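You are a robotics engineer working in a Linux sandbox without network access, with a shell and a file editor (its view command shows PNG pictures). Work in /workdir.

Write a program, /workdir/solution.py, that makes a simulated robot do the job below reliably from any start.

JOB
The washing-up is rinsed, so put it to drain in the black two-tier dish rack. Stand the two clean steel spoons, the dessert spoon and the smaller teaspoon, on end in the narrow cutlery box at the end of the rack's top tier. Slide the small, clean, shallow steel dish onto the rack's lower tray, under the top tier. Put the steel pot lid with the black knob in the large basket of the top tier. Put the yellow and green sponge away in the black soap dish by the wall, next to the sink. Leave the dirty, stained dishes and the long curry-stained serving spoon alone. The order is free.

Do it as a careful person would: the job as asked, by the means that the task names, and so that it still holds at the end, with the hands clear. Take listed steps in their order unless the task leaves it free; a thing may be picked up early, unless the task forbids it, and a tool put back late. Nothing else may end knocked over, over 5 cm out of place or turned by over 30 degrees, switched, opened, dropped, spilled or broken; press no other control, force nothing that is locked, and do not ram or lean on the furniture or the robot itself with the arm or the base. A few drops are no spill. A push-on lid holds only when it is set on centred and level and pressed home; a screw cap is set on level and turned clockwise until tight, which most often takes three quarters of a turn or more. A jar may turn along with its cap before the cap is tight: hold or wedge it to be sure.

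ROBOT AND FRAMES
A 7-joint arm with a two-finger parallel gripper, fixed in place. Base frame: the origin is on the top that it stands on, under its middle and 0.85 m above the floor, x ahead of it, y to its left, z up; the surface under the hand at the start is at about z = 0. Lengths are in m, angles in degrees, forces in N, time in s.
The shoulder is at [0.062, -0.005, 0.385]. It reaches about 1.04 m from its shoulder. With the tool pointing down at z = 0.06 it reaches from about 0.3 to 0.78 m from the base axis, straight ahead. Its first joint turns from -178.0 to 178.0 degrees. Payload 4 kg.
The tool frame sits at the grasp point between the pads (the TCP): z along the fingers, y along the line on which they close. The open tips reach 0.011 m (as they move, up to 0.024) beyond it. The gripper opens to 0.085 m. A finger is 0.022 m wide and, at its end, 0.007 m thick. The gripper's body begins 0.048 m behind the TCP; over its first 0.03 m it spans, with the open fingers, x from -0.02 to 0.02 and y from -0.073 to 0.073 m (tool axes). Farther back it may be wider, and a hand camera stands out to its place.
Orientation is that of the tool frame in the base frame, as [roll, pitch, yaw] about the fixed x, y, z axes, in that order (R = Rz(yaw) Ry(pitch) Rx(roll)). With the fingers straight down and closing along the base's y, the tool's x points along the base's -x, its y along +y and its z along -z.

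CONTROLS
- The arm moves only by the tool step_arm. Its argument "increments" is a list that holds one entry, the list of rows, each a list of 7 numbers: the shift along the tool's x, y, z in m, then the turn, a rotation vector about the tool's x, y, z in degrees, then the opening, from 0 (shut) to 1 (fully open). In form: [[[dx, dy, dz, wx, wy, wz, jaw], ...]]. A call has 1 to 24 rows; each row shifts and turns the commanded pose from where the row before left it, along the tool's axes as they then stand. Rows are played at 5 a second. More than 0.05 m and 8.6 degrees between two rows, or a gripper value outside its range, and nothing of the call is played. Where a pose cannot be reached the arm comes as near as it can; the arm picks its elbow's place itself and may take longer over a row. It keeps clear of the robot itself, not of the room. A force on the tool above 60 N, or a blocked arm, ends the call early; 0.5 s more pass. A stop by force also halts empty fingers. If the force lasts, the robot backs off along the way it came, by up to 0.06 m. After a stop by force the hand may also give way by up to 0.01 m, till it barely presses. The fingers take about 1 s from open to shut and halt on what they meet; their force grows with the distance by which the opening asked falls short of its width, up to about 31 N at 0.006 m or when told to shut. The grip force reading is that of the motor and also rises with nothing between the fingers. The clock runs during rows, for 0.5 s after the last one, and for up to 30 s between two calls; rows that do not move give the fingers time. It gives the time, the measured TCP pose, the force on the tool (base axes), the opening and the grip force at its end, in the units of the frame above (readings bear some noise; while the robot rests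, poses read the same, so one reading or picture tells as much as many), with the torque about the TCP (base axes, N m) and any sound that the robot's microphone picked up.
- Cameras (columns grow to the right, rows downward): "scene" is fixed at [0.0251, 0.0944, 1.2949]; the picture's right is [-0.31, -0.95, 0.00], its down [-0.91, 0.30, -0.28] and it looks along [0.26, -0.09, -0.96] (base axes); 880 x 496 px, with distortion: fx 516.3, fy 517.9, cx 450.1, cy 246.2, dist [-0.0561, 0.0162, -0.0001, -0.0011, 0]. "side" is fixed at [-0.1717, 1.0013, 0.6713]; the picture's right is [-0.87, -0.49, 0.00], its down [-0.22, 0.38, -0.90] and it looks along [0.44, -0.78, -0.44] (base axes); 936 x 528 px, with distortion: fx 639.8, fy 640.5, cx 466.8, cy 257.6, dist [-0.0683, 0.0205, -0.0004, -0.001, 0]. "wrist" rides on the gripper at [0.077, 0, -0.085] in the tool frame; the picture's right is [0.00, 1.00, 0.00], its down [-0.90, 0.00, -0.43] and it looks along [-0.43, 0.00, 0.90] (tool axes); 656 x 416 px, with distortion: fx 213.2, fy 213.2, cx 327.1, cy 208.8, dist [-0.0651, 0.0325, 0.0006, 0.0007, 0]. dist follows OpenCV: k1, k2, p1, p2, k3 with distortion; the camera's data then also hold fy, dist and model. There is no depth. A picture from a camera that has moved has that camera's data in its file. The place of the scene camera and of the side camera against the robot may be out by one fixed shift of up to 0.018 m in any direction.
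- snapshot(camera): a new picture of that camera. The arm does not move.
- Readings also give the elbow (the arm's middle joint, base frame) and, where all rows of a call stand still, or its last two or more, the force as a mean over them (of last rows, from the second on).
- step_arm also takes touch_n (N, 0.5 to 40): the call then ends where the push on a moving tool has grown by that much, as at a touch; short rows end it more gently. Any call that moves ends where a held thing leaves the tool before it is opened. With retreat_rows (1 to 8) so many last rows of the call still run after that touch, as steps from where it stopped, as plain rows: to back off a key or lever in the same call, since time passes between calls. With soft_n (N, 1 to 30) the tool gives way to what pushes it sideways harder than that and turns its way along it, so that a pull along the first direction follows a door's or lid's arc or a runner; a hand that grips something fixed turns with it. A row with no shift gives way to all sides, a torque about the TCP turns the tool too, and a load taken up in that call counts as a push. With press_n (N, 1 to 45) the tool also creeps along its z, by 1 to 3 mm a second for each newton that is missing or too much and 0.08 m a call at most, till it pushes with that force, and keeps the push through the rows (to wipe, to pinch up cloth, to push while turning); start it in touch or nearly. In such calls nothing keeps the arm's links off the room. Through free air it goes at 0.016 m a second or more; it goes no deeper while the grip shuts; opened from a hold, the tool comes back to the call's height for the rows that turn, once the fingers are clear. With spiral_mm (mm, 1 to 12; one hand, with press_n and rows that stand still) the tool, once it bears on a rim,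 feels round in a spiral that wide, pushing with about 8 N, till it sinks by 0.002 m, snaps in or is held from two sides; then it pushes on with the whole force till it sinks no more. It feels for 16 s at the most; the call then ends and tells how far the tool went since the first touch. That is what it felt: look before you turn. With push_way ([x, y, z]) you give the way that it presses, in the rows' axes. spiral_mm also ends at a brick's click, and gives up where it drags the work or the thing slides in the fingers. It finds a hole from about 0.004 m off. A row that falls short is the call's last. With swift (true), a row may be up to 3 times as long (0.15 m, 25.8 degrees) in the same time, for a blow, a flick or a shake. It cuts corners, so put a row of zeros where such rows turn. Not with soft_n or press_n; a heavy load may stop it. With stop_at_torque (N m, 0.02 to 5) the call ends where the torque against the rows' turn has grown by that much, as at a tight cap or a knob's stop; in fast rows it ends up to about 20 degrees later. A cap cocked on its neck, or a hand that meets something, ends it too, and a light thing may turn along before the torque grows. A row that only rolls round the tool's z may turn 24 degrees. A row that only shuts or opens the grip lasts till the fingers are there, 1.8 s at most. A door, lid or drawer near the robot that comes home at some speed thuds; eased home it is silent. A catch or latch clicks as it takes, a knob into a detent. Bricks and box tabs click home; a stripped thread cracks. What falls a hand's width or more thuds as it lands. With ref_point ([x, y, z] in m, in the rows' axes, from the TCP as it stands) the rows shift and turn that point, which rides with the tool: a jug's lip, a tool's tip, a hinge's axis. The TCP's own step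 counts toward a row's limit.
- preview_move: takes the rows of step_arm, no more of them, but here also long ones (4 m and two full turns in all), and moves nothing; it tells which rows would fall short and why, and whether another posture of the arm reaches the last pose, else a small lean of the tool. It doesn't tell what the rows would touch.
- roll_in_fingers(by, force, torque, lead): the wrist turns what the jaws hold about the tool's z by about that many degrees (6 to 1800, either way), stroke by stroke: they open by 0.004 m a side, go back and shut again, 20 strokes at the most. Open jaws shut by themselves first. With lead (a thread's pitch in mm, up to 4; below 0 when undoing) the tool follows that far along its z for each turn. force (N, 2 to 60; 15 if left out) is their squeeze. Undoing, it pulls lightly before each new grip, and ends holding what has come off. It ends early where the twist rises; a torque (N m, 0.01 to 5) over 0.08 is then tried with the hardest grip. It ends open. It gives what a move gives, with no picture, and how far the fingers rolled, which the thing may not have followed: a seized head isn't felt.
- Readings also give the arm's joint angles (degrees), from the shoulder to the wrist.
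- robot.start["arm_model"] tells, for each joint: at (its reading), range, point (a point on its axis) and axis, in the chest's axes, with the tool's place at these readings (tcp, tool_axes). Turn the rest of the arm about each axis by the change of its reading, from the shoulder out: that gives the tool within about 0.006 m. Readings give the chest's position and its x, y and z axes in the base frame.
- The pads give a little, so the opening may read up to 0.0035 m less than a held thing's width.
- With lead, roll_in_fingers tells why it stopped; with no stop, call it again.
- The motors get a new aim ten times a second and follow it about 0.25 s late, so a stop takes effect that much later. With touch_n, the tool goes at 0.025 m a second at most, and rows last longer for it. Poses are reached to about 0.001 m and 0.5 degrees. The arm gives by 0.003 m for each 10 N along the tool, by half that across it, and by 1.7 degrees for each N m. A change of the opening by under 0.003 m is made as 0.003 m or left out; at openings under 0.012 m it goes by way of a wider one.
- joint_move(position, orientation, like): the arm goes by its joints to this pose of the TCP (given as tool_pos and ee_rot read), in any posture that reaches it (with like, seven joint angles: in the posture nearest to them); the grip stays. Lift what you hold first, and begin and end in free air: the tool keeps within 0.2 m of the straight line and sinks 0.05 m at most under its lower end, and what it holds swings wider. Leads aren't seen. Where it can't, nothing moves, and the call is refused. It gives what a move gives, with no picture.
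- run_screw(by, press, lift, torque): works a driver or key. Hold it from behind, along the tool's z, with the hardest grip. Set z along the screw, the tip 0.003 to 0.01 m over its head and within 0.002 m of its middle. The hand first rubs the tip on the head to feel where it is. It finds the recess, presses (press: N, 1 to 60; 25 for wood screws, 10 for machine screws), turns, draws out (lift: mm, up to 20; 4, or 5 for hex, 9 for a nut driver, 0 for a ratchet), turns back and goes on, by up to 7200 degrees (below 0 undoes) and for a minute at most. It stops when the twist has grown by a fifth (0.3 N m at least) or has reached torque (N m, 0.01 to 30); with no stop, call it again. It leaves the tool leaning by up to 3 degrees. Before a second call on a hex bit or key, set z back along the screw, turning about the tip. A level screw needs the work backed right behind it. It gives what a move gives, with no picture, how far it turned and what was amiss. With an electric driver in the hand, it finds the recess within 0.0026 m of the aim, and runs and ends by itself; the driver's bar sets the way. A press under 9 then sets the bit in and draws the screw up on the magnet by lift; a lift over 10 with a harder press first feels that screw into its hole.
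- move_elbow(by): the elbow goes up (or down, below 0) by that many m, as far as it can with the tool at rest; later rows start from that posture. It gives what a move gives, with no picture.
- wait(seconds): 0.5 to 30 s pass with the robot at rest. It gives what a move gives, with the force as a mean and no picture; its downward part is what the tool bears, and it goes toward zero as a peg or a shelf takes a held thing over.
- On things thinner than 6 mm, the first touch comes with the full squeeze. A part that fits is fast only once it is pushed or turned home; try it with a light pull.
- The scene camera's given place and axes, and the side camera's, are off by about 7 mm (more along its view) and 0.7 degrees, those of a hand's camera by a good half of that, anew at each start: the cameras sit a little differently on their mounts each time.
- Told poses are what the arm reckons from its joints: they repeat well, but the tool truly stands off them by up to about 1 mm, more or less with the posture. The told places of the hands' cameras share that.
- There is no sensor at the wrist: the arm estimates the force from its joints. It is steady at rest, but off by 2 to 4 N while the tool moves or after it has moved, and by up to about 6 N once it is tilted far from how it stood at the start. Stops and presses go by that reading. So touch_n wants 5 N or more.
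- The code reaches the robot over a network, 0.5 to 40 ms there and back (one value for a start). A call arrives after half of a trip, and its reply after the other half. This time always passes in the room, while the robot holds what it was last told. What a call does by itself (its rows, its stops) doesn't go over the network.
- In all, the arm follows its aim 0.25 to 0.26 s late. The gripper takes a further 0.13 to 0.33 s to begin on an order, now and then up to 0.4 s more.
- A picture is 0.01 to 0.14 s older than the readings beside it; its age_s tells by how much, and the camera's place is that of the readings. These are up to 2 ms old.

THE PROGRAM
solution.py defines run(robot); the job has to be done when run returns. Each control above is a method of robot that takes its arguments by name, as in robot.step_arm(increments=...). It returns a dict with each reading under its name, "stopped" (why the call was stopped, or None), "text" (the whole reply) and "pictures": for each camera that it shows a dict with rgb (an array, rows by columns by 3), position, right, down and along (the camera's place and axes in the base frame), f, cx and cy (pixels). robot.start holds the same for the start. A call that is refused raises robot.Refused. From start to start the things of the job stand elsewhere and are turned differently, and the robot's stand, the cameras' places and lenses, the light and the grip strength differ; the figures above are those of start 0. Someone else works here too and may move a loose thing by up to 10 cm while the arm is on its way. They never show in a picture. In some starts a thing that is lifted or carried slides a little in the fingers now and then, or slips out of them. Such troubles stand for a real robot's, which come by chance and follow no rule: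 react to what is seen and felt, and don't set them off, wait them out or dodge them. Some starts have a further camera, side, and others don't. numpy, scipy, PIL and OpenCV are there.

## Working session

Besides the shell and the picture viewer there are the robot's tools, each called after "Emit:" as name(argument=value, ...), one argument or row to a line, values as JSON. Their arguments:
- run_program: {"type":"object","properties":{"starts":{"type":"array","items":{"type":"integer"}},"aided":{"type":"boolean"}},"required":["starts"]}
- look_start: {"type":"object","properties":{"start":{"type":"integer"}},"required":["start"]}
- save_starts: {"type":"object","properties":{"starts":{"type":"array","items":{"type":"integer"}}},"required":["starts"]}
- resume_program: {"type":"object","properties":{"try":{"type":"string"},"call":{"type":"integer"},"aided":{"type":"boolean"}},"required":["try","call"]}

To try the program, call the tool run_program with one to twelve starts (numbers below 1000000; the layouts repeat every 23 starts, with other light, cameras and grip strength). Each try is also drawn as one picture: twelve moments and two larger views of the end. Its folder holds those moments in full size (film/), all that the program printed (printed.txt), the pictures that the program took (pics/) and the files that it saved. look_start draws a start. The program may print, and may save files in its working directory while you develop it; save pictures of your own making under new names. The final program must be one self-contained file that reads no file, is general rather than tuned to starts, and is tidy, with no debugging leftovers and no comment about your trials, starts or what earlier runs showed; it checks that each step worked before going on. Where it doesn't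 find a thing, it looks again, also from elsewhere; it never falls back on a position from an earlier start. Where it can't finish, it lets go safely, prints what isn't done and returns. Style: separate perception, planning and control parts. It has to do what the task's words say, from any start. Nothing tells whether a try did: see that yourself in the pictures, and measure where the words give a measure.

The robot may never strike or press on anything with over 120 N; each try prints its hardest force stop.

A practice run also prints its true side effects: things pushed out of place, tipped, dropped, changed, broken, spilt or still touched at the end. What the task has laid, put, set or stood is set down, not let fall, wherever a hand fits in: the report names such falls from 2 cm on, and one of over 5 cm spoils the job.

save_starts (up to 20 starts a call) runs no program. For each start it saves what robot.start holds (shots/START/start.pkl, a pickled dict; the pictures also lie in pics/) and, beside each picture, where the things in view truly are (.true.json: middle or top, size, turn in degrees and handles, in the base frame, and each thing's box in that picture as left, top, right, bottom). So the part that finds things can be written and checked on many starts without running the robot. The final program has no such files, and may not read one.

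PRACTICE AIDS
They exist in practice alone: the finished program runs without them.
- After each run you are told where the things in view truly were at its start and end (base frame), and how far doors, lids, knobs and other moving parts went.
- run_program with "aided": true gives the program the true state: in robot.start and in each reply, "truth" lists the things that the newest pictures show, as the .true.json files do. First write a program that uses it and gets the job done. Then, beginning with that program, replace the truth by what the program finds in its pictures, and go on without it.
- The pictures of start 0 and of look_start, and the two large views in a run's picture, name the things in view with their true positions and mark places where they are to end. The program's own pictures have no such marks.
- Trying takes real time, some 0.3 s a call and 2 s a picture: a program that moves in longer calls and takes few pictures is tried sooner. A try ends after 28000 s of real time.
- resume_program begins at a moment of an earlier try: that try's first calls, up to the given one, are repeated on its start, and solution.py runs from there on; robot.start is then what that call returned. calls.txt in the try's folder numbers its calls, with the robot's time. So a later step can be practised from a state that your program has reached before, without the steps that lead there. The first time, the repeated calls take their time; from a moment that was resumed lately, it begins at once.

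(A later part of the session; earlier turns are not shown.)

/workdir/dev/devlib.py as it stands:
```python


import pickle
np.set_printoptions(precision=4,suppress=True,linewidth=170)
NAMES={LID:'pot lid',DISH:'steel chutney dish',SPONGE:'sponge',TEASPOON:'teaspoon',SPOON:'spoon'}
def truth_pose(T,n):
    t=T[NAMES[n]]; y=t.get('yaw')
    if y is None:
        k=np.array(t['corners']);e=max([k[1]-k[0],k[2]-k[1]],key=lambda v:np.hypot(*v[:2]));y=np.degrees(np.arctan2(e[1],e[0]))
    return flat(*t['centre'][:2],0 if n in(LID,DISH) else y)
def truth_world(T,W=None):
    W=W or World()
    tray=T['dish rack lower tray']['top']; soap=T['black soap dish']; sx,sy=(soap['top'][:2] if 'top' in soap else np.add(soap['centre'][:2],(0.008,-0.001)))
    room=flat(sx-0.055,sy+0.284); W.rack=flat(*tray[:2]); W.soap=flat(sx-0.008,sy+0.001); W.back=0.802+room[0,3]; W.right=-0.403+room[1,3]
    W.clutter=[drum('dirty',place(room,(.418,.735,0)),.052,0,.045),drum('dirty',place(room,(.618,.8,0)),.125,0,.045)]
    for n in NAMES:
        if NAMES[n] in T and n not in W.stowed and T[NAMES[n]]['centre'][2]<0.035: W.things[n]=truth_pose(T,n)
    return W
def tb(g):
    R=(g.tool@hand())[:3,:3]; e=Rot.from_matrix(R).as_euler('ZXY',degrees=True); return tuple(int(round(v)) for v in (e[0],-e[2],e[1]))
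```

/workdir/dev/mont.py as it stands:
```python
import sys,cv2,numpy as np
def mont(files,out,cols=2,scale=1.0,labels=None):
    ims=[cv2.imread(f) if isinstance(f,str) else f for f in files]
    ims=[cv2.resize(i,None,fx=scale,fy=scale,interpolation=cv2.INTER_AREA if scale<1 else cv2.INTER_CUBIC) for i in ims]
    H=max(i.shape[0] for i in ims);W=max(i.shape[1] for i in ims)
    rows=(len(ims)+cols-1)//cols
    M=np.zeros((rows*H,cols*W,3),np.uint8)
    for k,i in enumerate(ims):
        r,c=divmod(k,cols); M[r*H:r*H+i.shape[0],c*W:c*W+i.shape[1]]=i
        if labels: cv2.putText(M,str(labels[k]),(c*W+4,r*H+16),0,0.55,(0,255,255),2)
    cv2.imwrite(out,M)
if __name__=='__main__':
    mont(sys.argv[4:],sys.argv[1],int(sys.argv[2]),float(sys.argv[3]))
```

```bash
cd /workdir; cut -c1-200 runs/025_start1/log.txt | awk 'NR<40 || NR>120'
```

```text
[16]    posture off [10. -0. 10.  0. -0.  0.  0.] [-86.  -1.   0. 126. -15.  56.  99.]
[24]    posture off [-14.   0. -14.  -0.   0.  -0.  -0.] [-40.   1.   7. 122. -16.  62.  98.]
[57] furniture 0.753 -0.388 (array([ 0.543, -0.189]), -0.1) (array([-0.004, -0.33 ]), -0.7) {'dish rack': [1.4], 'soap dish': [1.05]} [-0.0028 -0.0002 -0.0008 -0.0036  0.0037 -0.005 ]
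[57]   find pot lid 12 #12 [0.482 0.235] 0 up 0.0,1.0 lik [1.23] err [ 1.3 -0.4]
[57]   find steel dish 12 #12 [0.108 0.416] 0 up 0.0,1.0 lik [0.9] err [0.9 0.6]
[57]   find sponge 12 #12 [0.528 0.517] -1 up 0.0,1.0 lik [1.38, 1.37] err [ 1.3 -0.6]
[57]   find teaspoon 12 #12 [0.393 0.43 ] 38 up 0.0,1.0 lik [1.01, 0.76] err [ 0.7 -0.4] -0.4 tilt 0
[57]   find dessert spoon 12 #12 [0.205 0.287] -82 up 0.0,1.0 lik [0.93] err [0.5 0.5] 0.4 tilt 0
[57] clutter [(0.58, 0.69, 0.07), (0.6, 0.69, 0.06), (0.63, 0.7, 0.06), (0.55, 0.69, 0.06), (0.38, 0.69, 0.05), (0.65, 0.72, 0.05), (0.51, 0.7, 0.03), (0.7, 0.72, 0.03)]
[86]   find pot lid 3 #15 [0.482 0.235] 0 up 0.0,1.0 lik [1.25, 1.24] err [1.4 0.2]
[86] PLAN pot lid final (0,) head 120 -> 120 berth [-0.    -0.048] 16 p [ 29.  44.  -0.  99.   0.  37. -89.] cpu 22
[91]   lies_at pot lid #15 True 0.84 true [0.481, 0.235, 0.028] yaw 98.0 tilt 0
[95]   lies_at pot lid #16 True 0.87 true [0.481, 0.235, 0.028] yaw 98.0 tilt 0
[98]   lifted pot lid w 0.0384 true [0.482, 0.236, 0.098] yaw 98.0 tilt 0 inhand [-1  0 30] nominal [ 0  0 57]
[101]    stop: stopped in row 11: the arm was blocked; the commanded pose is now the   [0.4878, 0.2014, 0.339] [0.7, 0.4, -3.4] w 0.0384
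[110]   backed out [0.4816 0.2338 0.1043] true [0.481, 0.235, 0.028] yaw 98.0 tilt 0
[110] !! Trouble with the pot lid: something is in its way.
[121]   find pot lid 3 #20 [0.483 0.235] 0 up 0.0,1.0 lik [1.26, 1.26, 1.25] err [ 1.6 -0.1]
[121] PLAN pot lid final (0,) head 120 -> 120 berth [-0.    -0.048] 16 p [ 29.  44.  -0.  99.   0.  37. -89.] cpu 26
[127]   lies_at pot lid #20 True 0.81 true [0.481, 0.235, 0.028] yaw 98.0 tilt 0
[130]   lies_at pot lid #21 True 0.9 true [0.481, 0.235, 0.028] yaw 98.0 tilt 0
[134]   lifted pot lid w 0.0384 true [0.482, 0.235, 0.098] yaw 98.0 tilt 0 inhand [ 0  0 29] nominal [ 0  0 57]
[137]    stop: stopped in row 11: the arm was blocked; the commanded pose is now the   [0.4814, 0.1932, 0.3418] [0.7, -0.1, -3.3] w 0.0384
[146]   backed out [0.4827 0.2382 0.1046] true [0.482, 0.241, 0.028] yaw 97.0 tilt 0
[146] !! Trouble with the pot lid: something is in its way.
[156]   find pot lid 3 #25 [0.483 0.241] 0 up 0.0,1.0 lik [1.2, 1.2] err [ 1.5 -0.1]
[156] PLAN pot lid final (0,) head 120 -> 120 berth [-0.    -0.048] 16 p [ 29.  44.  -0.  98.   0.  38. -90.] cpu 29
[162]   lies_at pot lid #25 True 0.85 true [0.482, 0.241, 0.028] yaw 97.0 tilt 0
[166]   lies_at pot lid #26 True 0.92 true [0.482, 0.241, 0.028] yaw 97.0 tilt 0
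[170]   lifted pot lid w 0.0384 true [0.483, 0.242, 0.098] yaw 97.0 tilt 0 inhand [ 0  0 29] nominal [ 0  0 57]
[172]    stop: stopped in row 10: the arm was blocked; the commanded pose is now the   [0.4618, 0.199, 0.3395] [0.6, -0.1, -2.5] w 0.0384
[181]   backed out [0.4839 0.2422 0.1033] true [0.484, 0.243, 0.028] yaw 98.0 tilt 0
[181] !! Trouble with the pot lid: something is in its way.
[192]   find pot lid 3 #30 [0.485 0.243] 0 up 0.0,1.0 lik [1.21, 1.21, 1.21] err [1.5 0.2]
[192] PLAN pot lid final (0,) head 120 -> 120 berth [-0.    -0.048] 16 p [ 30.  45.  -0.  97.   0.  38. -90.] cpu 33
[198]   lies_at pot lid #30 True 0.83 true [0.484, 0.243, 0.028] yaw 98.0 tilt 0
[202]   lies_at pot lid #31 True 0.9 true [0.484, 0.243, 0.028] yaw 98.0 tilt 0
[205]   lifted pot lid w 0.0384 true [0.485, 0.244, 0.098] yaw 98.0 tilt 0 inhand [-1  0 30] nominal [ 0  0 57]
[208]    stop: stopped in row 11: the arm was blocked; the commanded pose is now the   [0.484, 0.1999, 0.3393] [-0.2, 0.1, -3.6] w 0.0384
[627]   lifted teaspoon w 0.0091 true [0.398, 0.441, 0.078] yaw 91.0 tilt 0 inhand [39 -2 44] nominal [34  0 50]
[632]   above teaspoon w 0.0091 true [0.444, 0.016, 0.371] yaw -94.0 tilt 106 inhand [37 -2 44]
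[639]   release at [0.4462 0.0623 0.296 ] F [0.7, 2.4, 1.2] w 0.0091
[643]   down teaspoon true [0.442, 0.033, 0.247] yaw -87.0 tilt 107
[645]   in_place teaspoon #80 True 0.49 want [0.447 0.021 0.249] true [0.442, 0.033, 0.247] yaw -87.0 tilt 107
[658]   find dessert spoon 3 #84 [0.205 0.286] -82 up 0.0,1.0 lik [1.15, 1.15] err [ 0.6 -0.8] 0.4 tilt 0
[658] PLAN dessert spoon final (-0.18, 180, -30) head 98 -> -90 berth [-0.036  0.209] 4 p [ 53.  62. -40.  95.  44.  73. 165.] cpu 118
[674]   lies_at dessert spoon #84 True 0.7 true [0.204, 0.287, 0.009] yaw -82.0 tilt 0
[680]    stop: stopped in row 7: the force on the tool changed by as much as was aske  [0.1979, 0.3297, 0.026] [0.6, -0.4, 0.3] w 0.0216
[680]   lies_at dessert spoon #85 True 0.55 true [0.204, 0.287, 0.009] yaw -82.0 tilt 0
[683]   lifted dessert spoon w 0.0104 true [0.205, 0.287, 0.079] yaw -81.0 tilt 1 inhand [28  0 36] nominal [25  0 45]
[692]   above dessert spoon w 0.0104 true [0.509, 0.017, 0.395] yaw -90.0 tilt 104 inhand [29 -1 37]
[700]    stop: stopped in row 10: the force on the tool changed by as much as was ask  [0.5095, 0.0573, 0.31] [1.2, 0.9, 1.5] w 0.0104
[700]   release at [0.5096 0.0574 0.3108] F [0.3, 1.6, 0.2] w 0.0104
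[704]   down dessert spoon true [0.509, 0.035, 0.271] yaw -90.0 tilt 106
[705]   in_place dessert spoon #86 True 1.08 want [0.507 0.02  0.274] true [0.509, 0.035, 0.271] yaw -90.0 tilt 106
[716]   find pot lid 3 #90 [0.484 0.249] 0 up 0.0,1.0 lik [1.21, 1.21] err [ 0.4 -0.4]
[716] PLAN pot lid final (0,) head 120 -> 120 berth [-0.    -0.048] 6 p [ 30.  45.  -0.  97.   0.  38. -90.] cpu 123
[724]   lies_at pot lid #90 True 0.85 true [0.484, 0.249, 0.028] yaw 95.0 tilt 0
[727]   lies_at pot lid #91 True 0.91 true [0.484, 0.249, 0.028] yaw 95.0 tilt 0
[730]   lifted pot lid w 0.0381 true [0.484, 0.249, 0.098] yaw 95.0 tilt 0 inhand [-1  0 29] nominal [ 0  0 57]
[739]   above pot lid w 0.0381 true [0.545, -0.235, 0.339] yaw 95.0 tilt 0 inhand [ 0 -1 30]
[744]    stop: stopped in row 7: the force on the tool changed by as much as was aske  [0.5441, -0.2361, 0.2798] [-0.3, -0.2, 1.0] w 0.0381
[745]   release at [ 0.5439 -0.236   0.28  ] F [0.3, -0.1, -1.3] w 0.0381
[750]   down pot lid true [0.545, -0.235, 0.25] yaw 95.0 tilt 0
[751]   lies_at pot lid #92 False 0.54 true [0.545, -0.235, 0.25] yaw 95.0 tilt 0
[751]   in_place pot lid #92 False 0.54 want [ 0.543 -0.237  0.217] true [0.545, -0.235, 0.25] yaw 95.0 tilt 0
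[751] !! Trouble with the pot lid: it is not seen in its place.
[782]   find pot lid 8 #101 NOT FOUND lik [] true [0.545, -0.235, 0.25] yaw 95.0 tilt 0
[823]   find pot lid 8 #109 NOT FOUND lik [] true [0.545, -0.235, 0.25] yaw 95.0 tilt 0
[833]   find sponge 3 #112 [0.528 0.518] -1 up 0.0,1.0 lik [1.25, 1.18] err [ 1.3 -0. ]
[833] PLAN sponge NONE
[844] !! Not done: the pot lid, because it is not seen in its place.
[844] !! Not done: the sponge, because the hand cannot get at it.
[844] end cpu 135 pics 112
```

View /workdir/runs/025_start2/film.png

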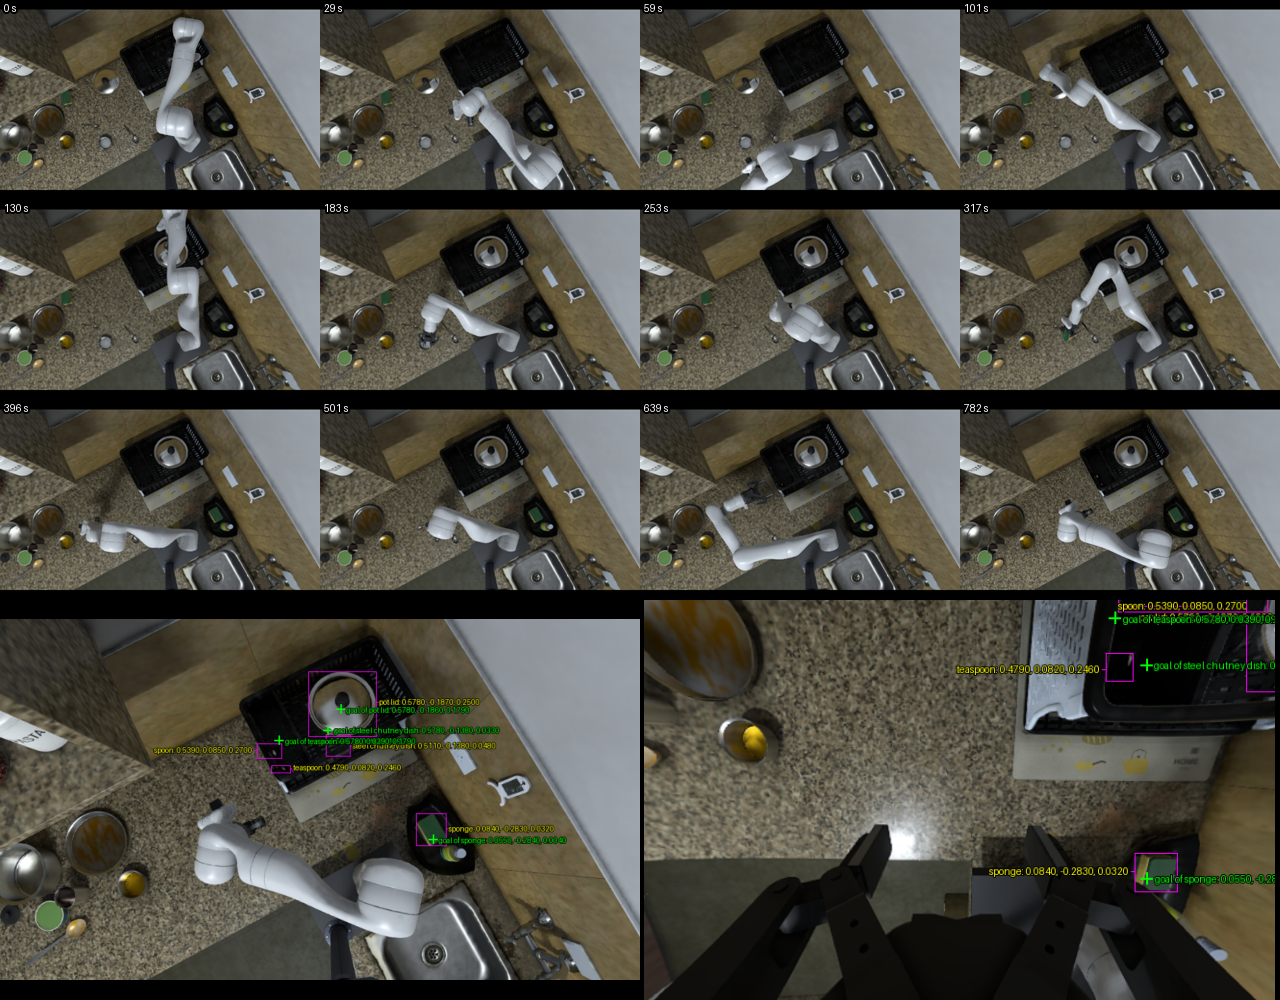

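```bash
cd /workdir; cut -c1-200 runs/025_start1/log.txt | awk 'NR>=40 && NR<=120' | grep -v "pot lid" | head -60; grep -n -i "blocked" runs/025_start1/calls.txt | head -5; sed -n 60,75p runs/025_start1/calls.txt | cut -c1-400
```

```text
[216]   backed out [0.4863 0.244  0.1048] true [0.487, 0.246, 0.028] yaw 97.0 tilt 0
[243]    stop: stopped in row 11: the arm was blocked (hand on something outside); th  [0.5098, 0.1948, 0.3415] [0.1, 0.1, -1.3] w 0.0384
[252]   backed out [0.4877 0.2453 0.1047] true [0.487, 0.246, 0.028] yaw 97.0 tilt 0
[278]    stop: stopped in row 11: the force on the tool passed its limit at 60 N (the  [0.5087, 0.2006, 0.3393] [0.5, 0.0, -1.2] w 0.0381
[287]   backed out [0.4863 0.245  0.1044] true [0.486, 0.244, 0.028] yaw 97.0 tilt 0
[314]    stop: stopped in row 11: the arm was blocked; the commanded pose is now the   [0.5131, 0.1984, 0.3399] [-0.8, 0.7, -2.9] w 0.0381
[322]   backed out [0.4851 0.243  0.1046] true [0.483, 0.243, 0.028] yaw 96.0 tilt 0
[349]    stop: stopped in row 11: the arm was blocked; the commanded pose is now the   [0.4859, 0.2021, 0.3384] [0.4, 0.8, -2.4] w 0.0381
[358]   backed out [0.4832 0.2423 0.1045] true [0.482, 0.243, 0.028] yaw 96.0 tilt 0
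[385]    stop: stopped in row 11: the arm was blocked; the commanded pose is now the   [0.4875, 0.1975, 0.3396] [0.3, -0.2, -3.1] w 0.0381
[394]   backed out [0.4823 0.2443 0.1044] true [0.483, 0.247, 0.028] yaw 95.0 tilt 0
[421]    stop: stopped in row 10: the arm was blocked; the commanded pose is now the   [0.5088, 0.1958, 0.3412] [0.4, 0.2, -2.5] w 0.0381
[429]   backed out [0.4831 0.2477 0.1042] true [0.484, 0.249, 0.028] yaw 95.0 tilt 0
[444]   find dessert spoon 3 #65 [0.205 0.287] -82 up 0.0,1.0 lik [1.07, 0.96, 0.78] err [ 0.6 -0.5] 0.2 tilt 0
[444]   find steel dish 3 #65 [0.108 0.415] 0 up 0.0,1.0 lik [1.09] err [1.4 0.3]
[444] PLAN steel dish final (50, 1) head -168 -> 55 berth [-0.068  0.06 ] 5 p [ 60.  60.  16. 106. -58.  71.   6.] cpu 62
[463]   lies_at steel dish #65 True 0.78 true [0.107, 0.415, 0.015] yaw 7.0 tilt 0
[470]   lifted steel dish w 0.0072 true [0.106, 0.415, 0.081] yaw 9.0 tilt 5 inhand [ 18 -39  27] nominal [ 27 -36  32]
[476]   above steel dish w 0.0072 true [0.406, -0.127, 0.087] yaw -128.0 tilt 7 inhand [ 18 -38  27]
[481]    stop: stopped in row 8: the force on the tool changed by as much as was aske  [0.4394, -0.1044, 0.0746] [-1.9, 0.7, -1.1] w 0.0072
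[482]   release at [ 0.4393 -0.1047  0.0757] F [-1.2, 1.2, -2.0] w 0.0072
[486]   down steel dish true [0.477, -0.129, 0.048] yaw -126.0 tilt 0
[488]   lies_at steel dish #66 True 0.57 true [0.477, -0.129, 0.048] yaw -126.0 tilt 0
[488]   in_place steel dish #66 True 0.57 want [ 0.475 -0.129  0.036] true [0.477, -0.129, 0.048] yaw -126.0 tilt 0
[508]   find teaspoon 3 #70 [0.392 0.43 ] 37 up 0.0,1.0 lik [0.91, 0.68] err [ 0.3 -0.1] -1.1 tilt 0
[508]   find sponge 3 #70 [0.529 0.518] -2 up 0.0,1.0 lik [1.31, 1.3] err [ 1.7 -0.4]
[508] PLAN sponge NONE
[529]   find sponge 3 #73 NOT FOUND lik [] true [0.527, 0.518, 0.016] yaw None tilt None
[529]   find teaspoon 3 #73 [0.393 0.43 ] 37 up 0.0,1.0 lik [1.03] err [1.2 0.3] -0.6 tilt 0
[529] PLAN teaspoon STAGE (-0.1, 180, 0) head -143 -> -90 berth [0.4  0.44] 19 p [ 52.  52.  -0.  89.   0.  40. -15.] cpu 103
[563]   lies_at teaspoon #73 True 0.59 true [0.392, 0.43, 0.007] yaw 38.0 tilt 0
[568]    stop: stopped in row 7: the force on the tool changed by as much as was aske  [0.3821, 0.4214, 0.0236] [-0.2, 1.6, 0.4] w 0.0224
[568]   lies_at teaspoon #74 True 0.76 true [0.392, 0.43, 0.007] yaw 38.0 tilt 0
[572]   lifted teaspoon w 0.0072 true [0.392, 0.431, 0.078] yaw 37.0 tilt 1 inhand [13 -1 17] nominal [14  0 24]
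[574]   above teaspoon w 0.0072 true [0.398, 0.441, 0.067] yaw 90.0 tilt 1 inhand [14 -1 16]
[579]    stop: stopped in row 11: the force on the tool changed by as much as was ask  [0.3995, 0.4268, 0.0239] [1.1, 0.9, 0.3] w 0.0072
[580]   release at [0.3992 0.4267 0.0246] F [0.6, 0.9, 0.2] w 0.0072
[584]   down teaspoon true [0.399, 0.44, 0.007] yaw 89.0 tilt 0
[603]   find sponge 3 #78 [0.51  0.531] 88 up 0.0,1.0 lik [1.08, 1.07] err [-16.7  12.5]
[603]   find teaspoon 3 #78 [0.4  0.44] 90 up 0.0,1.0 lik [1.06] err [ 1.1 -0. ] 0.7 tilt 0
[603] PLAN teaspoon final (-0.32, 180, -30) head -90 -> -90 berth [-0.096  0.209] 9 p [ 47.  49.  18. 114. -95.  37. 141.] cpu 110
[619]   lies_at teaspoon #78 True 0.7 true [0.399, 0.44, 0.007] yaw 89.0 tilt 0
[624]    stop: stopped in row 7: the force on the tool changed by as much as was aske  [0.4003, 0.3852, 0.0258] [-0.3, -0.2, -0.4] w 0.0221
[624]   lies_at teaspoon #79 True 0.69 true [0.399, 0.44, 0.007] yaw 89.0 tilt 0
60 134.1 s step_arm
61 136.7 s step_arm
62 139.1 s step_arm
63 142.3 s step_arm
64 144.0 s step_arm
65 145.5 s step_arm
66 149.8 s joint_move
67 151.1 s step_arm
68 151.1 s snapshot
69 152.5 s joint_move
70 152.5 s snapshot
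71 156.5 s joint_move
72 156.5 s snapshot
73 160.6 s step_arm
74 162.4 s joint_move
75 162.4 s snapshot
```

View /workdir/runs/025_start1/film.png

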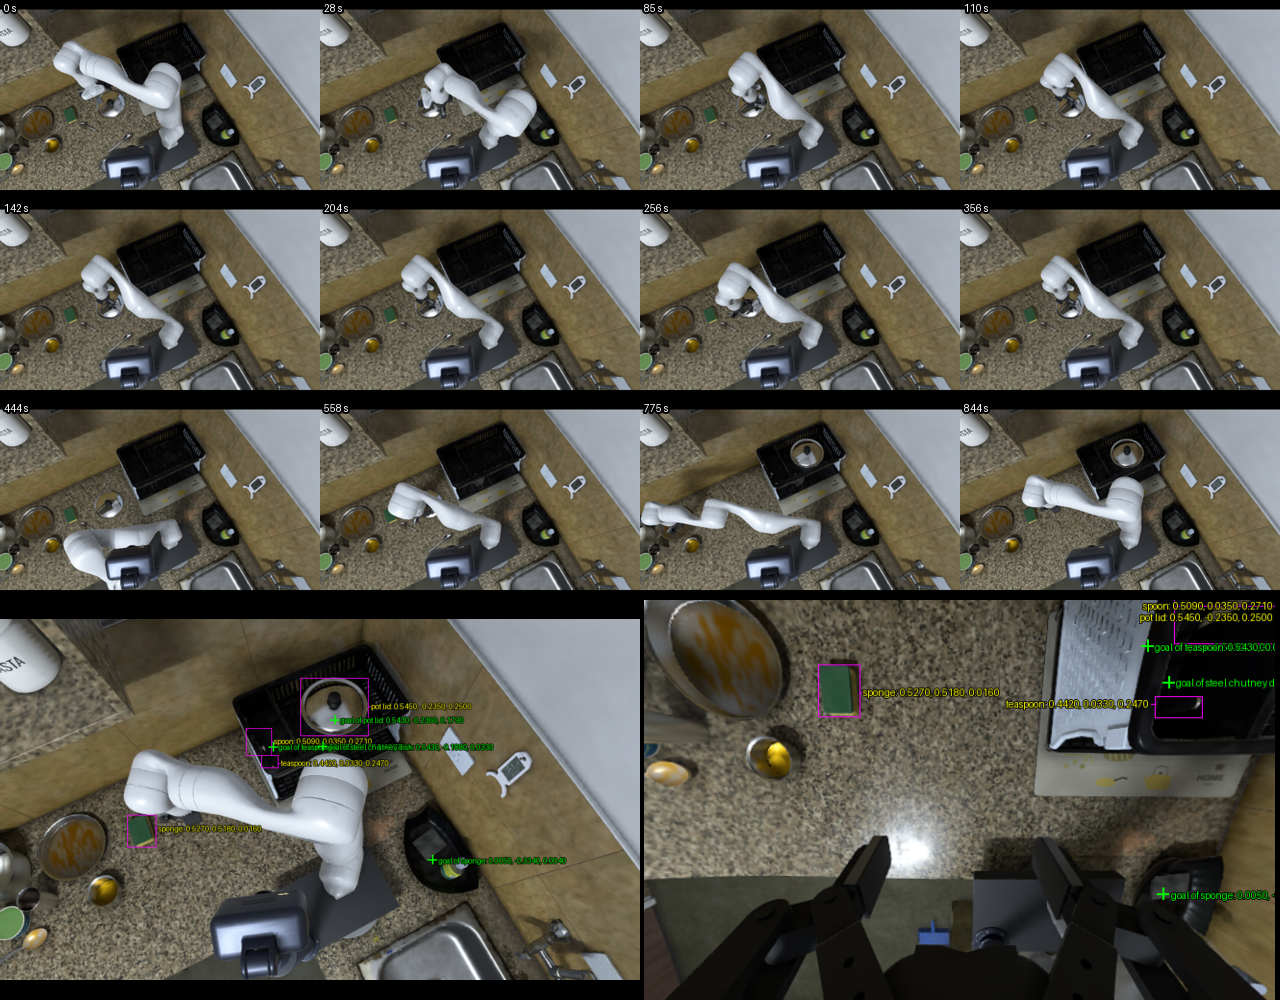

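```bash
cd /workdir; cat dev/src/20_kin.py; cat dev/p/lib.py; cat dev/p/plan.py
```

```text
# Planning: the arm and the room -------------------------------------------------------------------

FULL_OPENING = 0.085
CAMERA_SPOT = np.array([0.077, 0, -0.085])


class Kinematics:
    """Forward and inverse kinematics from the robot's own arm model. Joint angles are in radians."""

    def __init__(self, start):
        model, chest = start["arm_model"], np.array(start["chest position"], float)
        points, axes = np.array(model["point"]) + chest, unit(model["axis"])
        tcp, tool = np.array(model["tcp"]) + chest, np.array(model["tool_axes"]).T
        for j in range(6, -1, -1):
            back = spin(axes[j], -np.radians(model["at"][j]))
            points[j + 1:] = (points[j + 1:] - points[j]) @ back.T + points[j]
            axes[j + 1:] = axes[j + 1:] @ back.T
            tcp, tool = back @ (tcp - points[j]) + points[j], back @ tool
        self.axes, self.tool = np.round(axes), np.round(tool)
        self.points = np.vstack([points, tcp])
        self.limits = np.radians(model["range"])
        self.shoulder = np.array([points[0, 0], points[0, 1], points[1, 2]])
        self.upper, self.fore = points[3, 2] - points[1, 2], points[5, 2] - points[3, 2]
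        self.wrist = tcp[2] - points[5, 2]

    def forward(self, q):
        """Joint points followed by the TCP (n, 8, 3), joint axes (n, 7, 3) and tool rotations (n, 3, 3)."""
        q = np.atleast_2d(q)
        link = np.broadcast_to(np.eye(3), (len(q), 3, 3))
        points, axes = [np.broadcast_to(self.points[0], (len(q), 3))], []
        for j in range(7):
            axes.append(link @ self.axes[j])
            link = link @ spin(self.axes[j], q[:, j])
            points.append(points[-1] + link @ (self.points[j + 1] - self.points[j]))
        return np.stack(points, 1), np.stack(axes, 1), link @ self.tool

    def pose(self, q):
        points, _, tool = self.forward(q)
        return frame(points[0, 7], tool[0])

    def follow(self, q, pose, steps=2):
        """The postures that the least joint motion leads to from q, and how far each misses its pose."""
        q = np.array(np.atleast_2d(q), float)
        for step in range(steps + 1):
            points, axes, tool = self.forward(q)
            twist = np.cross(tool, pose[..., :3, :3], axis=-2).sum(-1) / 2
            error = np.hstack([pose[..., :3, 3] - points[:, 7], 0.3 * twist])
            if step < steps:
                jac = np.concatenate([np.cross(axes, points[:, 7:] - points[:, :7]), 0.3 * axes], 2)
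                gram = jac.transpose(0, 2, 1) @ jac + 1e-5 * np.eye(6)
                q += (jac @ np.linalg.solve(gram, error[..., None]))[..., 0]
        return q, np.linalg.norm(error, axis=1)

    def slack(self, q):
        """The distance to the nearest joint limit."""
        return np.minimum(q - self.limits[:, 0], self.limits[:, 1] - q).min(-1)

    def postures(self, pose):
        """Postures that reach a pose, for a range of elbow swivels; the wrist always bends the same way."""
        reach = pose[:3, 3] - self.wrist * pose[:3, 2] - self.shoulder
        span = np.linalg.norm(reach)
        bend = (span ** 2 - self.upper ** 2 - self.fore ** 2) / (2 * self.upper * self.fore)
        if abs(bend) >= 1:
            return np.zeros((0, 7))
        along, line = (span ** 2 + self.upper ** 2 - self.fore ** 2) / (2 * span), reach / span
        aside = spin(line, np.radians(np.arange(-63, 64, 7))) @ unit(Z - line[2] * line)
        elbow = along * line + np.sqrt(self.upper ** 2 - along ** 2) * aside
        q = np.zeros((len(elbow), 7))
        ahead = np.where(elbow[:, :2] @ line[:2] < 0, -1, 1)
        q[:, 0] = np.arctan2(ahead * elbow[:, 1], ahead * elbow[:, 0])
        q[:, 1] = ahead * np.arccos(np.clip(elbow[:, 2] / self.upper, -1, 1))
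        link = spin(self.axes[0], q[:, 0]) @ spin(self.axes[1], q[:, 1])
        fore = np.einsum("nji,nj->ni", link, reach - elbow)
        q[:, 2], q[:, 3] = -np.arctan2(fore[:, 1], fore[:, 0]), np.arccos(bend)
        link = link @ spin(self.axes[2], q[:, 2]) @ spin(self.axes[3], q[:, 3])
        rest = link.transpose(0, 2, 1) @ pose[:3, :3] @ self.tool.T
        q[:, 4] = -np.arctan2(rest[:, 1, 2], rest[:, 0, 2])
        q[:, 5] = np.arccos(np.clip(rest[:, 2, 2], -1, 1))
        q[:, 6] = -np.arctan2(rest[:, 2, 1], -rest[:, 2, 0])
        q, miss = self.follow(q, pose, steps=3)
        return q[(miss < 0.001) & (self.slack(q) > 0)]


def fingertip(opening):
    """How far the fingertips reach beyond the TCP."""
    return np.interp(opening, [0, 0.026, 0.045, 0.065, 0.085], [0.024, 0.0238, 0.0215, 0.0175, 0.011])


def hand_spheres(opening):
    """Spheres (x, y, z, radius) in the tool frame: those that fill the pads, and the rest of the hand."""
    tip, half = fingertip(opening), opening / 2
    pads = [(x, side * (half + 0.0035), tip - back, 0.0035)
            for x in (-0.0078, 0.0078) for side in (-1, 1) for back in (0.003, 0.017, 0.031)]
    knuckle, hinge = np.array([half + 0.014, tip - 0.047]), np.array([0.051 + opening / 8, -0.068])
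    body = [(x, side * y, z, 0.012) for x in (-0.008, 0.008) for side in (-1, 1)
            for y, z in np.linspace(knuckle, hinge, 4)]
    body += [(0, y, -0.078, 0.02) for y in (-0.025, 0, 0.025)]
    body += [(0.026 * np.cos(a), 0.026 * np.sin(a), -0.099, 0.013) for a in np.arange(8) * np.pi / 4]
    body += [(0, 0, z, 0.04) for z in np.arange(-0.125, -0.26, -0.025)]
    body += [(-0.048, y, z, 0.012) for y in (-0.007, 0.007) for z in (-0.093, -0.105, -0.118)]
    body += [(0.083, 0, -0.098, 0.02), (0.053, 0, -0.11, 0.012)]
    body += [(0.062, y, -0.153, 0.019) for y in (-0.031, -0.01, 0.01, 0.031)]
    return np.array(pads), np.array(body)


@dataclass
class Solid:
    """An upright box with rounded corners: its footprint is half +- (x, y), widened by a radius."""
    name: str
    pose: np.ndarray
    half: tuple
    bottom: float
    top: float
    radius: float = 0.0


def box(name, pose, xs, ys, zs):
    centre = pose @ shift(np.mean(xs), np.mean(ys))
    return Solid(name, centre, (np.ptp(xs) / 2, np.ptp(ys) / 2), min(zs), max(zs))


def drum(name, centre, radius, bottom, top):
    return Solid(name, flat(*centre[:2]), (0, 0), bottom, top, radius)


def distance(solids, points):
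    """Signed distances (solid, point) from points to solids."""
    rows = np.array([[*s.pose[:2, 3], *s.pose[:2, 0], *s.half, s.bottom, s.top, s.radius] for s in solids])
    cx, cy, cos, sin, half_x, half_y, bottom, top, radius = rows.T[:, :, None].astype(np.float32)
    x, y, z = np.asarray(points, np.float32).reshape(-1, 3).T
    u = np.abs((x - cx) * cos + (y - cy) * sin) - half_x
    v = np.abs((y - cy) * cos - (x - cx) * sin) - half_y
    side = np.hypot(np.maximum(u, 0), np.maximum(v, 0)) + np.minimum(np.maximum(u, v), 0) - radius
    height = np.maximum(bottom - z, z - top)
    return np.hypot(np.maximum(side, 0), np.maximum(height, 0)) + np.minimum(np.maximum(side, height), 0)
import sys,glob,pickle,time
sys.path.insert(0,'/workdir/dev')
from mont import mont
for f in ['00_head']+sorted(x.split('/')[-1][:-3] for x in glob.glob('/workdir/dev/src/[12]*.py')):
    exec(compile(open(f'/workdir/dev/src/{f}.py').read(),f,'exec'))
exec(open('/workdir/dev/devlib.py').read())
def shots(run):
    return [s for s in pickle.load(open(glob.glob(f'/workdir/runs/{run}*/shots.pkl')[0],'rb')) if s['cam']=='wrist']
def view(s): return View(s['pic'],s['pose'],s['w'])
def tr(s): return {t['name']:t for t in s['truth'] or []}
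def u8(a,lo=0,hi=1):
    a=np.clip((a-lo)/(hi-lo)*255,0,255).astype(np.uint8)
    return a if a.ndim==3 else cv2.cvtColor(a,cv2.COLOR_GRAY2BGR)
exec(open('/workdir/dev/p/lib.py').read())
import json
def load(i):
    st=pickle.load(open(f'/workdir/shots/{i}/start.pkl','rb')); T={}
    for c in st['pictures']:
        for t in json.load(open(f'/workdir/shots/{i}/pics/000_{c}.true.json'))['things']: T[t['name']]=t
    return Kinematics(st),truth_world(T)
q=np.radians([40,40,0,80,0,60,0])
def desc(n,W,t):
    c=np.array(t.carry); r=inv(W.rack)@t.berth.way[-1]
    return f"z{c[0,2,3]*100:.0f},{c[1,2,3]*100:.0f}:{len(t.postures)}p"+('' if t.final else 'STAGE')+(f"@{r[0,3]:.3f}" if n in SPOON_LENGTH and t.final else f"@{r[0,3]:.3f},{r[1,3]:.2f},{yaw_of(t.berth.way[-1]@t.grasp.tool@hand()):.0f}" if n==DISH and t.final else '')
if __name__=='__main__':
  for i in map(int,sys.argv[1:]):
    K,W=load(i); P=Planner(K,W); S=Strategy(P,W); o=[]
    for n in NAMES:
        t0=time.time(); t=S.plan(n,q)
        if t is None: o.append(f'NONE({time.time()-t0:.0f}s)'); del W.things[n]; continue
        x=desc(n,W,t)
        if not t.final: W.things[n]=t.berth.way[-1]; t=S.plan(n,q); x+='>'+desc(n,W,t)
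        o.append(x+f'({time.time()-t0:.0f}s)')
        del W.things[n]; W.stowed[n]=t.berth.way[-1]
    print(i,*o,flush=True)
```

```bash
cd /workdir; cat dev/src/12_things.py
```

```text
# Perception: the things ---------------------------------------------------------------------------

def ring(radius, z, count=60):
    angles = np.arange(count) * 2 * np.pi / count
    return np.c_[radius * np.cos(angles), radius * np.sin(angles), np.full(count, z)]


def oblong(half_x, half_y, z, corner, count=80):
    """Evenly spaced points round a rectangle with rounded corners."""
    loop = ring(corner, z, 48) @ spin(Z, 0.06).T
    loop[:, :2] += np.sign(loop[:, :2]) * (half_x - corner, half_y - corner)
    return evenly(loop, count)


def evenly(loop, count):
    loop = np.vstack([loop, loop[:1]])
    way = np.r_[0, np.cumsum(np.linalg.norm(np.diff(loop, axis=0), axis=1))]
    return np.stack([np.interp(np.arange(count) * way[-1] / count, way, axis) for axis in loop.T], 1)


def directions(loop):
    return unit(np.roll(loop, -1, 0) - np.roll(loop, 1, 0))


class Figure:
    """An outline in a thing's own frame, with points within and around it, and the thing's further edges."""

    def __init__(self, outline, *further, depths=(0.006, 0.014)):
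        outward = unit(np.cross(directions(outline), Z))
        self.level = outline[:, 2].mean()
        self.within = np.vstack([outline - depth * outward for depth in depths] or [outline * [1, 0.5, 1]])
        self.around = np.vstack([outline + gap * outward for gap in (0.006, 0.011)])
        self.edges = np.vstack([outline, *further])
        self.directions = np.vstack([directions(loop) for loop in (outline, *further)])


def spoon_figure(name):
    shape = SPOON_SHAPE * SPOON_LENGTH[name]
    return Figure(evenly(np.vstack([shape * [1, -1, 1], shape[::-1]]), 130), depths=())


FIGURES = {LID: Figure(ring(LID_RADIUS, 0.003, 90), ring(KNOB_RADIUS, LID_HEIGHT - 0.002, 20), depths=(0.008, 0.02)),
           DISH: Figure(ring(0.0456, 0.028)),
           SPONGE: Figure(oblong(0.0465, 0.0313, 0.031, 0.006)),
           TEASPOON: spoon_figure(TEASPOON),
           SPOON: spoon_figure(SPOON),
           RACK: Figure(oblong(*RACK_HALF, 0.269, 0.028, 200)),
           SOAP_DISH: Figure(evenly(np.c_[SOAP_RIM, np.full(len(SOAP_RIM), SOAP_TOP)], 100),
                             place(SOAP_PAD, oblong(0.0375, 0.045, 0, 0.002, 40)))}
YAWS = {LID: [0], DISH: [0], SPONGE: range(0, 180, 10), TEASPOON: range(0, 360, 5), SPOON: range(0, 360, 5),
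        RACK: range(-20, 21, 2), SOAP_DISH: range(-30, 31, 5)}
LEAST_LIKENESS = {LID: 0.78, DISH: 0.68, SPONGE: 0.85, TEASPOON: 0.65, SPOON: 0.65, RACK: 1.05, SOAP_DISH: 0.6}
LEAST_CRISPNESS = {LID: 0.68, DISH: 0.5, SPONGE: 0.55, TEASPOON: 0.45, SPOON: 0.45}


def greenness(rgb):
    red, green, blue = np.moveaxis(rgb + 6, -1, 0)
    return np.clip((green / np.maximum(red, 0.8 * blue) - 1.15) / 0.25, 0, 1)


def yellowness(rgb):
    red, green, blue = np.moveaxis(rgb + 6, -1, 0)
    return np.clip((np.minimum(red, 1.5 * green) / blue - 2.3) / 0.7, 0, 1)


def mean_over(readings, axis=-1, doubt=3.0):
    """The weighted mean of (values, weights) from several views, drawn toward zero where little is seen."""
    readings = list(readings)
    return sum((v * w).sum(axis) for v, w in readings) / (sum(w.sum(axis) for _, w in readings) + doubt)


def presence(name, view, points):
    """How much points look as if they lay on a thing: by its colour or, for steel, as it hides the granite."""
    if name not in (SPONGE, RACK, SOAP_DISH):
        return view.covered(points)
    rgb, seen = view.colours(points)
    return greenness(rgb) if name == SPONGE else np.clip(1.2 - 1.5 * rgb.mean(-1) / view.brightness, 0, 1), seen


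def each_placed(poses, points):
    return points @ poses[:, :3, :3].transpose(0, 2, 1) + poses[:, None, :3, 3]


def contrast(name, views, poses):
    """For each pose, how much more the thing seems to be within its outline than around it."""
    within, around = each_placed(poses, FIGURES[name].within), each_placed(poses, FIGURES[name].around)
    return (mean_over((presence(name, view, within) for view in views), doubt=20)
            - mean_over(presence(name, view, around) for view in views))


def crispness(figure, views, poses):
    """For each pose, how plainly the figure's edges show."""
    points, along = each_placed(poses, figure.edges), figure.directions @ poses[:, :3, :3].transpose(0, 2, 1)
    return mean_over((view.edges(points, along) for view in views), doubt=10)


def climb(score, pose, spread, rounds=7, count=80):
    """The best pose near a given one, and its score. `spread` tells how far to search: along and about
    the pose's own axes, in metres and degrees."""
    scale = np.array(spread) * [1, 1, 1, np.pi / 180, np.pi / 180, np.pi / 180]
    numbers = least(lambda trials: 0.003 * (trials ** 2).sum(1) - score(pose @ nudge(trials * scale)), 6, rounds, count)
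    pose = pose @ nudge(numbers * scale)
    return pose, score(pose[None])[0]


def presence_map(name, views, level):
    """How much each second cell of the grid looks as if a thing were there, at a height."""
    readings = (presence(name, view, cell_points(level, 2)[:, :, None]) for view in views)
    return mean_over(readings, doubt=0.1).astype(np.float32)


def disc(radius):
    return cv2.getStructuringElement(cv2.MORPH_ELLIPSE, (2 * int(radius / (2 * CELL)) + 1,) * 2)


def candidates(name, views, allowed, count):
    """Level poses at which a thing's outline best matches what the views show, from a search of all the counter."""
    figure, cell = FIGURES[name], 2 * CELL
    points, found = cell_points(figure.level, 2), presence_map(name, views, figure.level)
    if name in SPOON_LENGTH:
        found = cv2.morphologyEx(found, cv2.MORPH_TOPHAT, disc(0.028))
    half = int(np.linalg.norm(figure.around, axis=1).max() / cell) + 2

    def stencil(marks, yaw):
        rows, columns = (np.round(place(turn(Z, yaw), marks)[:, :2] / cell).astype(int) + half).T
        kernel = np.zeros((2 * half + 1,) * 2, np.float32)
        np.add.at(kernel, (rows, columns), 1 / len(marks))
        return kernel

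    scores = np.array([cv2.filter2D(found, -1, stencil(figure.within, yaw) - stencil(figure.around, yaw),
                                    borderType=cv2.BORDER_REPLICATE) for yaw in YAWS[name]])
    best, poses = np.where(allowed(points), scores.max(0), -1), []
    for _ in range(count):
        i, j = np.unravel_index(best.argmax(), best.shape)
        poses.append(flat(*points[i, j, :2], YAWS[name][scores[:, i, j].argmax()]))
        best[np.linalg.norm(points - points[i, j], axis=2) < 0.04] = -1
    return poses


def likeness(name, views, poses):
    """For each pose, how well the thing fits the views there."""
    return 0.5 * contrast(name, views, poses) + crispness(FIGURES[name], views, poses)


def settle(name, views, pose):
    """Fits a thing that lies level to the views. Returns its pose and its likeness."""
    yaw = {LID: 0, DISH: 0, RACK: 0.4}.get(name, 1)
    nearer, _ = climb(lambda poses: contrast(name, views, poses), pose, (0.005, 0.005, 0, 0, 0, 4 * yaw), 4, 48)
    fits = [climb(lambda poses: likeness(name, views, poses), first, (wide, wide, 0, 0, 0, 550 * wide * yaw), 7, 72)
            for first, wide in ((nearer, 0.003), (pose, 0.005))]
    return max(fits, key=lambda fit: fit[1])


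def settle_spoon(name, views, pose):
    """Fits a spoon to the views in each way that it can lie, and returns the best pose and its likeness."""
    fits = [climb(lambda poses: likeness(name, views, poses), pose @ rest, (0.003, 0.0025, 0, 0, 0, 1.5), 6, 60)
            for rest in SPOON_RESTS[name]]
    return fits[np.argmax([score - doubt for (_, score), doubt in zip(fits, (0, 0.03, 0.03, 0.02))])]


def stained(views, pose):
    """Whether there is curry in the middle of a dish."""
    middle = place(pose, np.vstack([ring(radius, 0.01, 12) for radius in (0.008, 0.016, 0.024)]))
    return mean_over((yellowness(rgb), seen) for rgb, seen in (view.colours(middle) for view in views)) > 0.3


def best_views(name, views, pose):
    """The few views that show the most of a thing from nearest."""
    def worth(view):
        seen = view.colours(place(pose, FIGURES[name].edges))[1].mean()
        return seen / np.linalg.norm(view.camera.pose[:3, 3] - pose[:3, 3])

    return sorted(views, key=worth)[-4:]


def sightings(name, views, allowed):
    """The poses at which the views show a thing, with their likeness, the best first."""
    fits = [settle(name, best_views(name, views, pose), pose) for pose in candidates(name, views, allowed, 4)]
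    if name in SPOON_LENGTH:
        fits = [settle_spoon(name, best_views(name, views, pose), pose) for pose, score in fits if score > 0.4]
    fits = [fit for fit in fits if fit[1] > LEAST_LIKENESS[name] and not (name in (LID, DISH) and stained(views, fit[0]))]
    return sorted(fits, key=lambda fit: -fit[1])


def find(name, views, allowed):
    """The pose of a thing, or None if the views do not show it. What looks more like the other spoon is that one."""
    found = sightings(name, views, allowed)
    for other in SPOON_LENGTH.keys() - {name} if name in SPOON_LENGTH else ():
        for rival, better in sightings(other, views, allowed):
            found = [(pose, score) for pose, score in found
                     if score > better or np.any(np.abs((inv(rival) @ pose)[:2, 3]) > (0.06, 0.015))]
    return found[0][0] if found else None


def wall_foot(views, across, positions, stretch):
    """Where the counter meets a wall: the position along an axis (0 or 1) at which an edge best shows."""
    along = np.eye(3)[1 - across]
    points = np.multiply.outer(positions, np.eye(3)[across])[:, None] + np.multiply.outer(stretch, along)
    strength = mean_over((view.edges(points, along) for view in views), doubt=30)
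    return positions[strength.argmax()] if strength.max() > 0.55 else None


def blobs(views, allowed):
    """Circles (x, y, radius) that fill whatever of some size hides the counter where `allowed` holds."""
    points = cell_points(0.03, 2)
    hidden = ((blur(presence_map(LID, views, 0.03), 1) > 0.6) & allowed(points)).astype(np.uint8)
    hidden = cv2.morphologyEx(hidden, cv2.MORPH_OPEN, disc(0.006))
    for outline in cv2.findContours(hidden, cv2.RETR_EXTERNAL, cv2.CHAIN_APPROX_SIMPLE)[0]:
        cv2.fillConvexPoly(hidden, cv2.convexHull(outline), 1)
    depth = 2 * CELL * cv2.distanceTransform(hidden, cv2.DIST_L2, 5)
    circles = []
    while depth.max() > 0.022:
        i, j = np.unravel_index(depth.argmax(), depth.shape)
        circles.append((*points[i, j, :2], depth[i, j]))
        depth[np.linalg.norm(points - points[i, j], axis=2) + depth < depth[i, j] + 0.02] = 0
    return circles


def lies_at(name, view, pose, play=0.002):
    """Whether one view shows a thing at a pose, give or take some play."""
    spread = (play, play, play / 3, 0, 0, 400 * play)
    return climb(lambda poses: crispness(FIGURES[name], [view], poses), pose, spread, 5, 60)[1] > LEAST_CRISPNESS[name]


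def stands_at(name, view, pose):
    """Whether one view shows the end of a standing spoon's handle about where the pose has it."""
    figure, foot = FIGURES[name], spoon_point(name, 0.5)
    top = figure.edges[:, 0] < 0.04 - SPOON_LENGTH[name] / 2

    def score(poses):
        along = figure.directions[top] @ poses[:, :3, :3].transpose(0, 2, 1)
        return mean_over([view.edges(each_placed(poses, figure.edges[top] - foot), along, faint=0.03)])

    fits = (climb(score, pose @ shift(*foot) @ turn(Y, lean), (0.001, 0.002, 0.001, 2, 2, 1.5), 6, 120) for lean in (0, -6, 6))
    return any(fit > (0.42 if name == TEASPOON else 0.65) for _, fit in fits)
```

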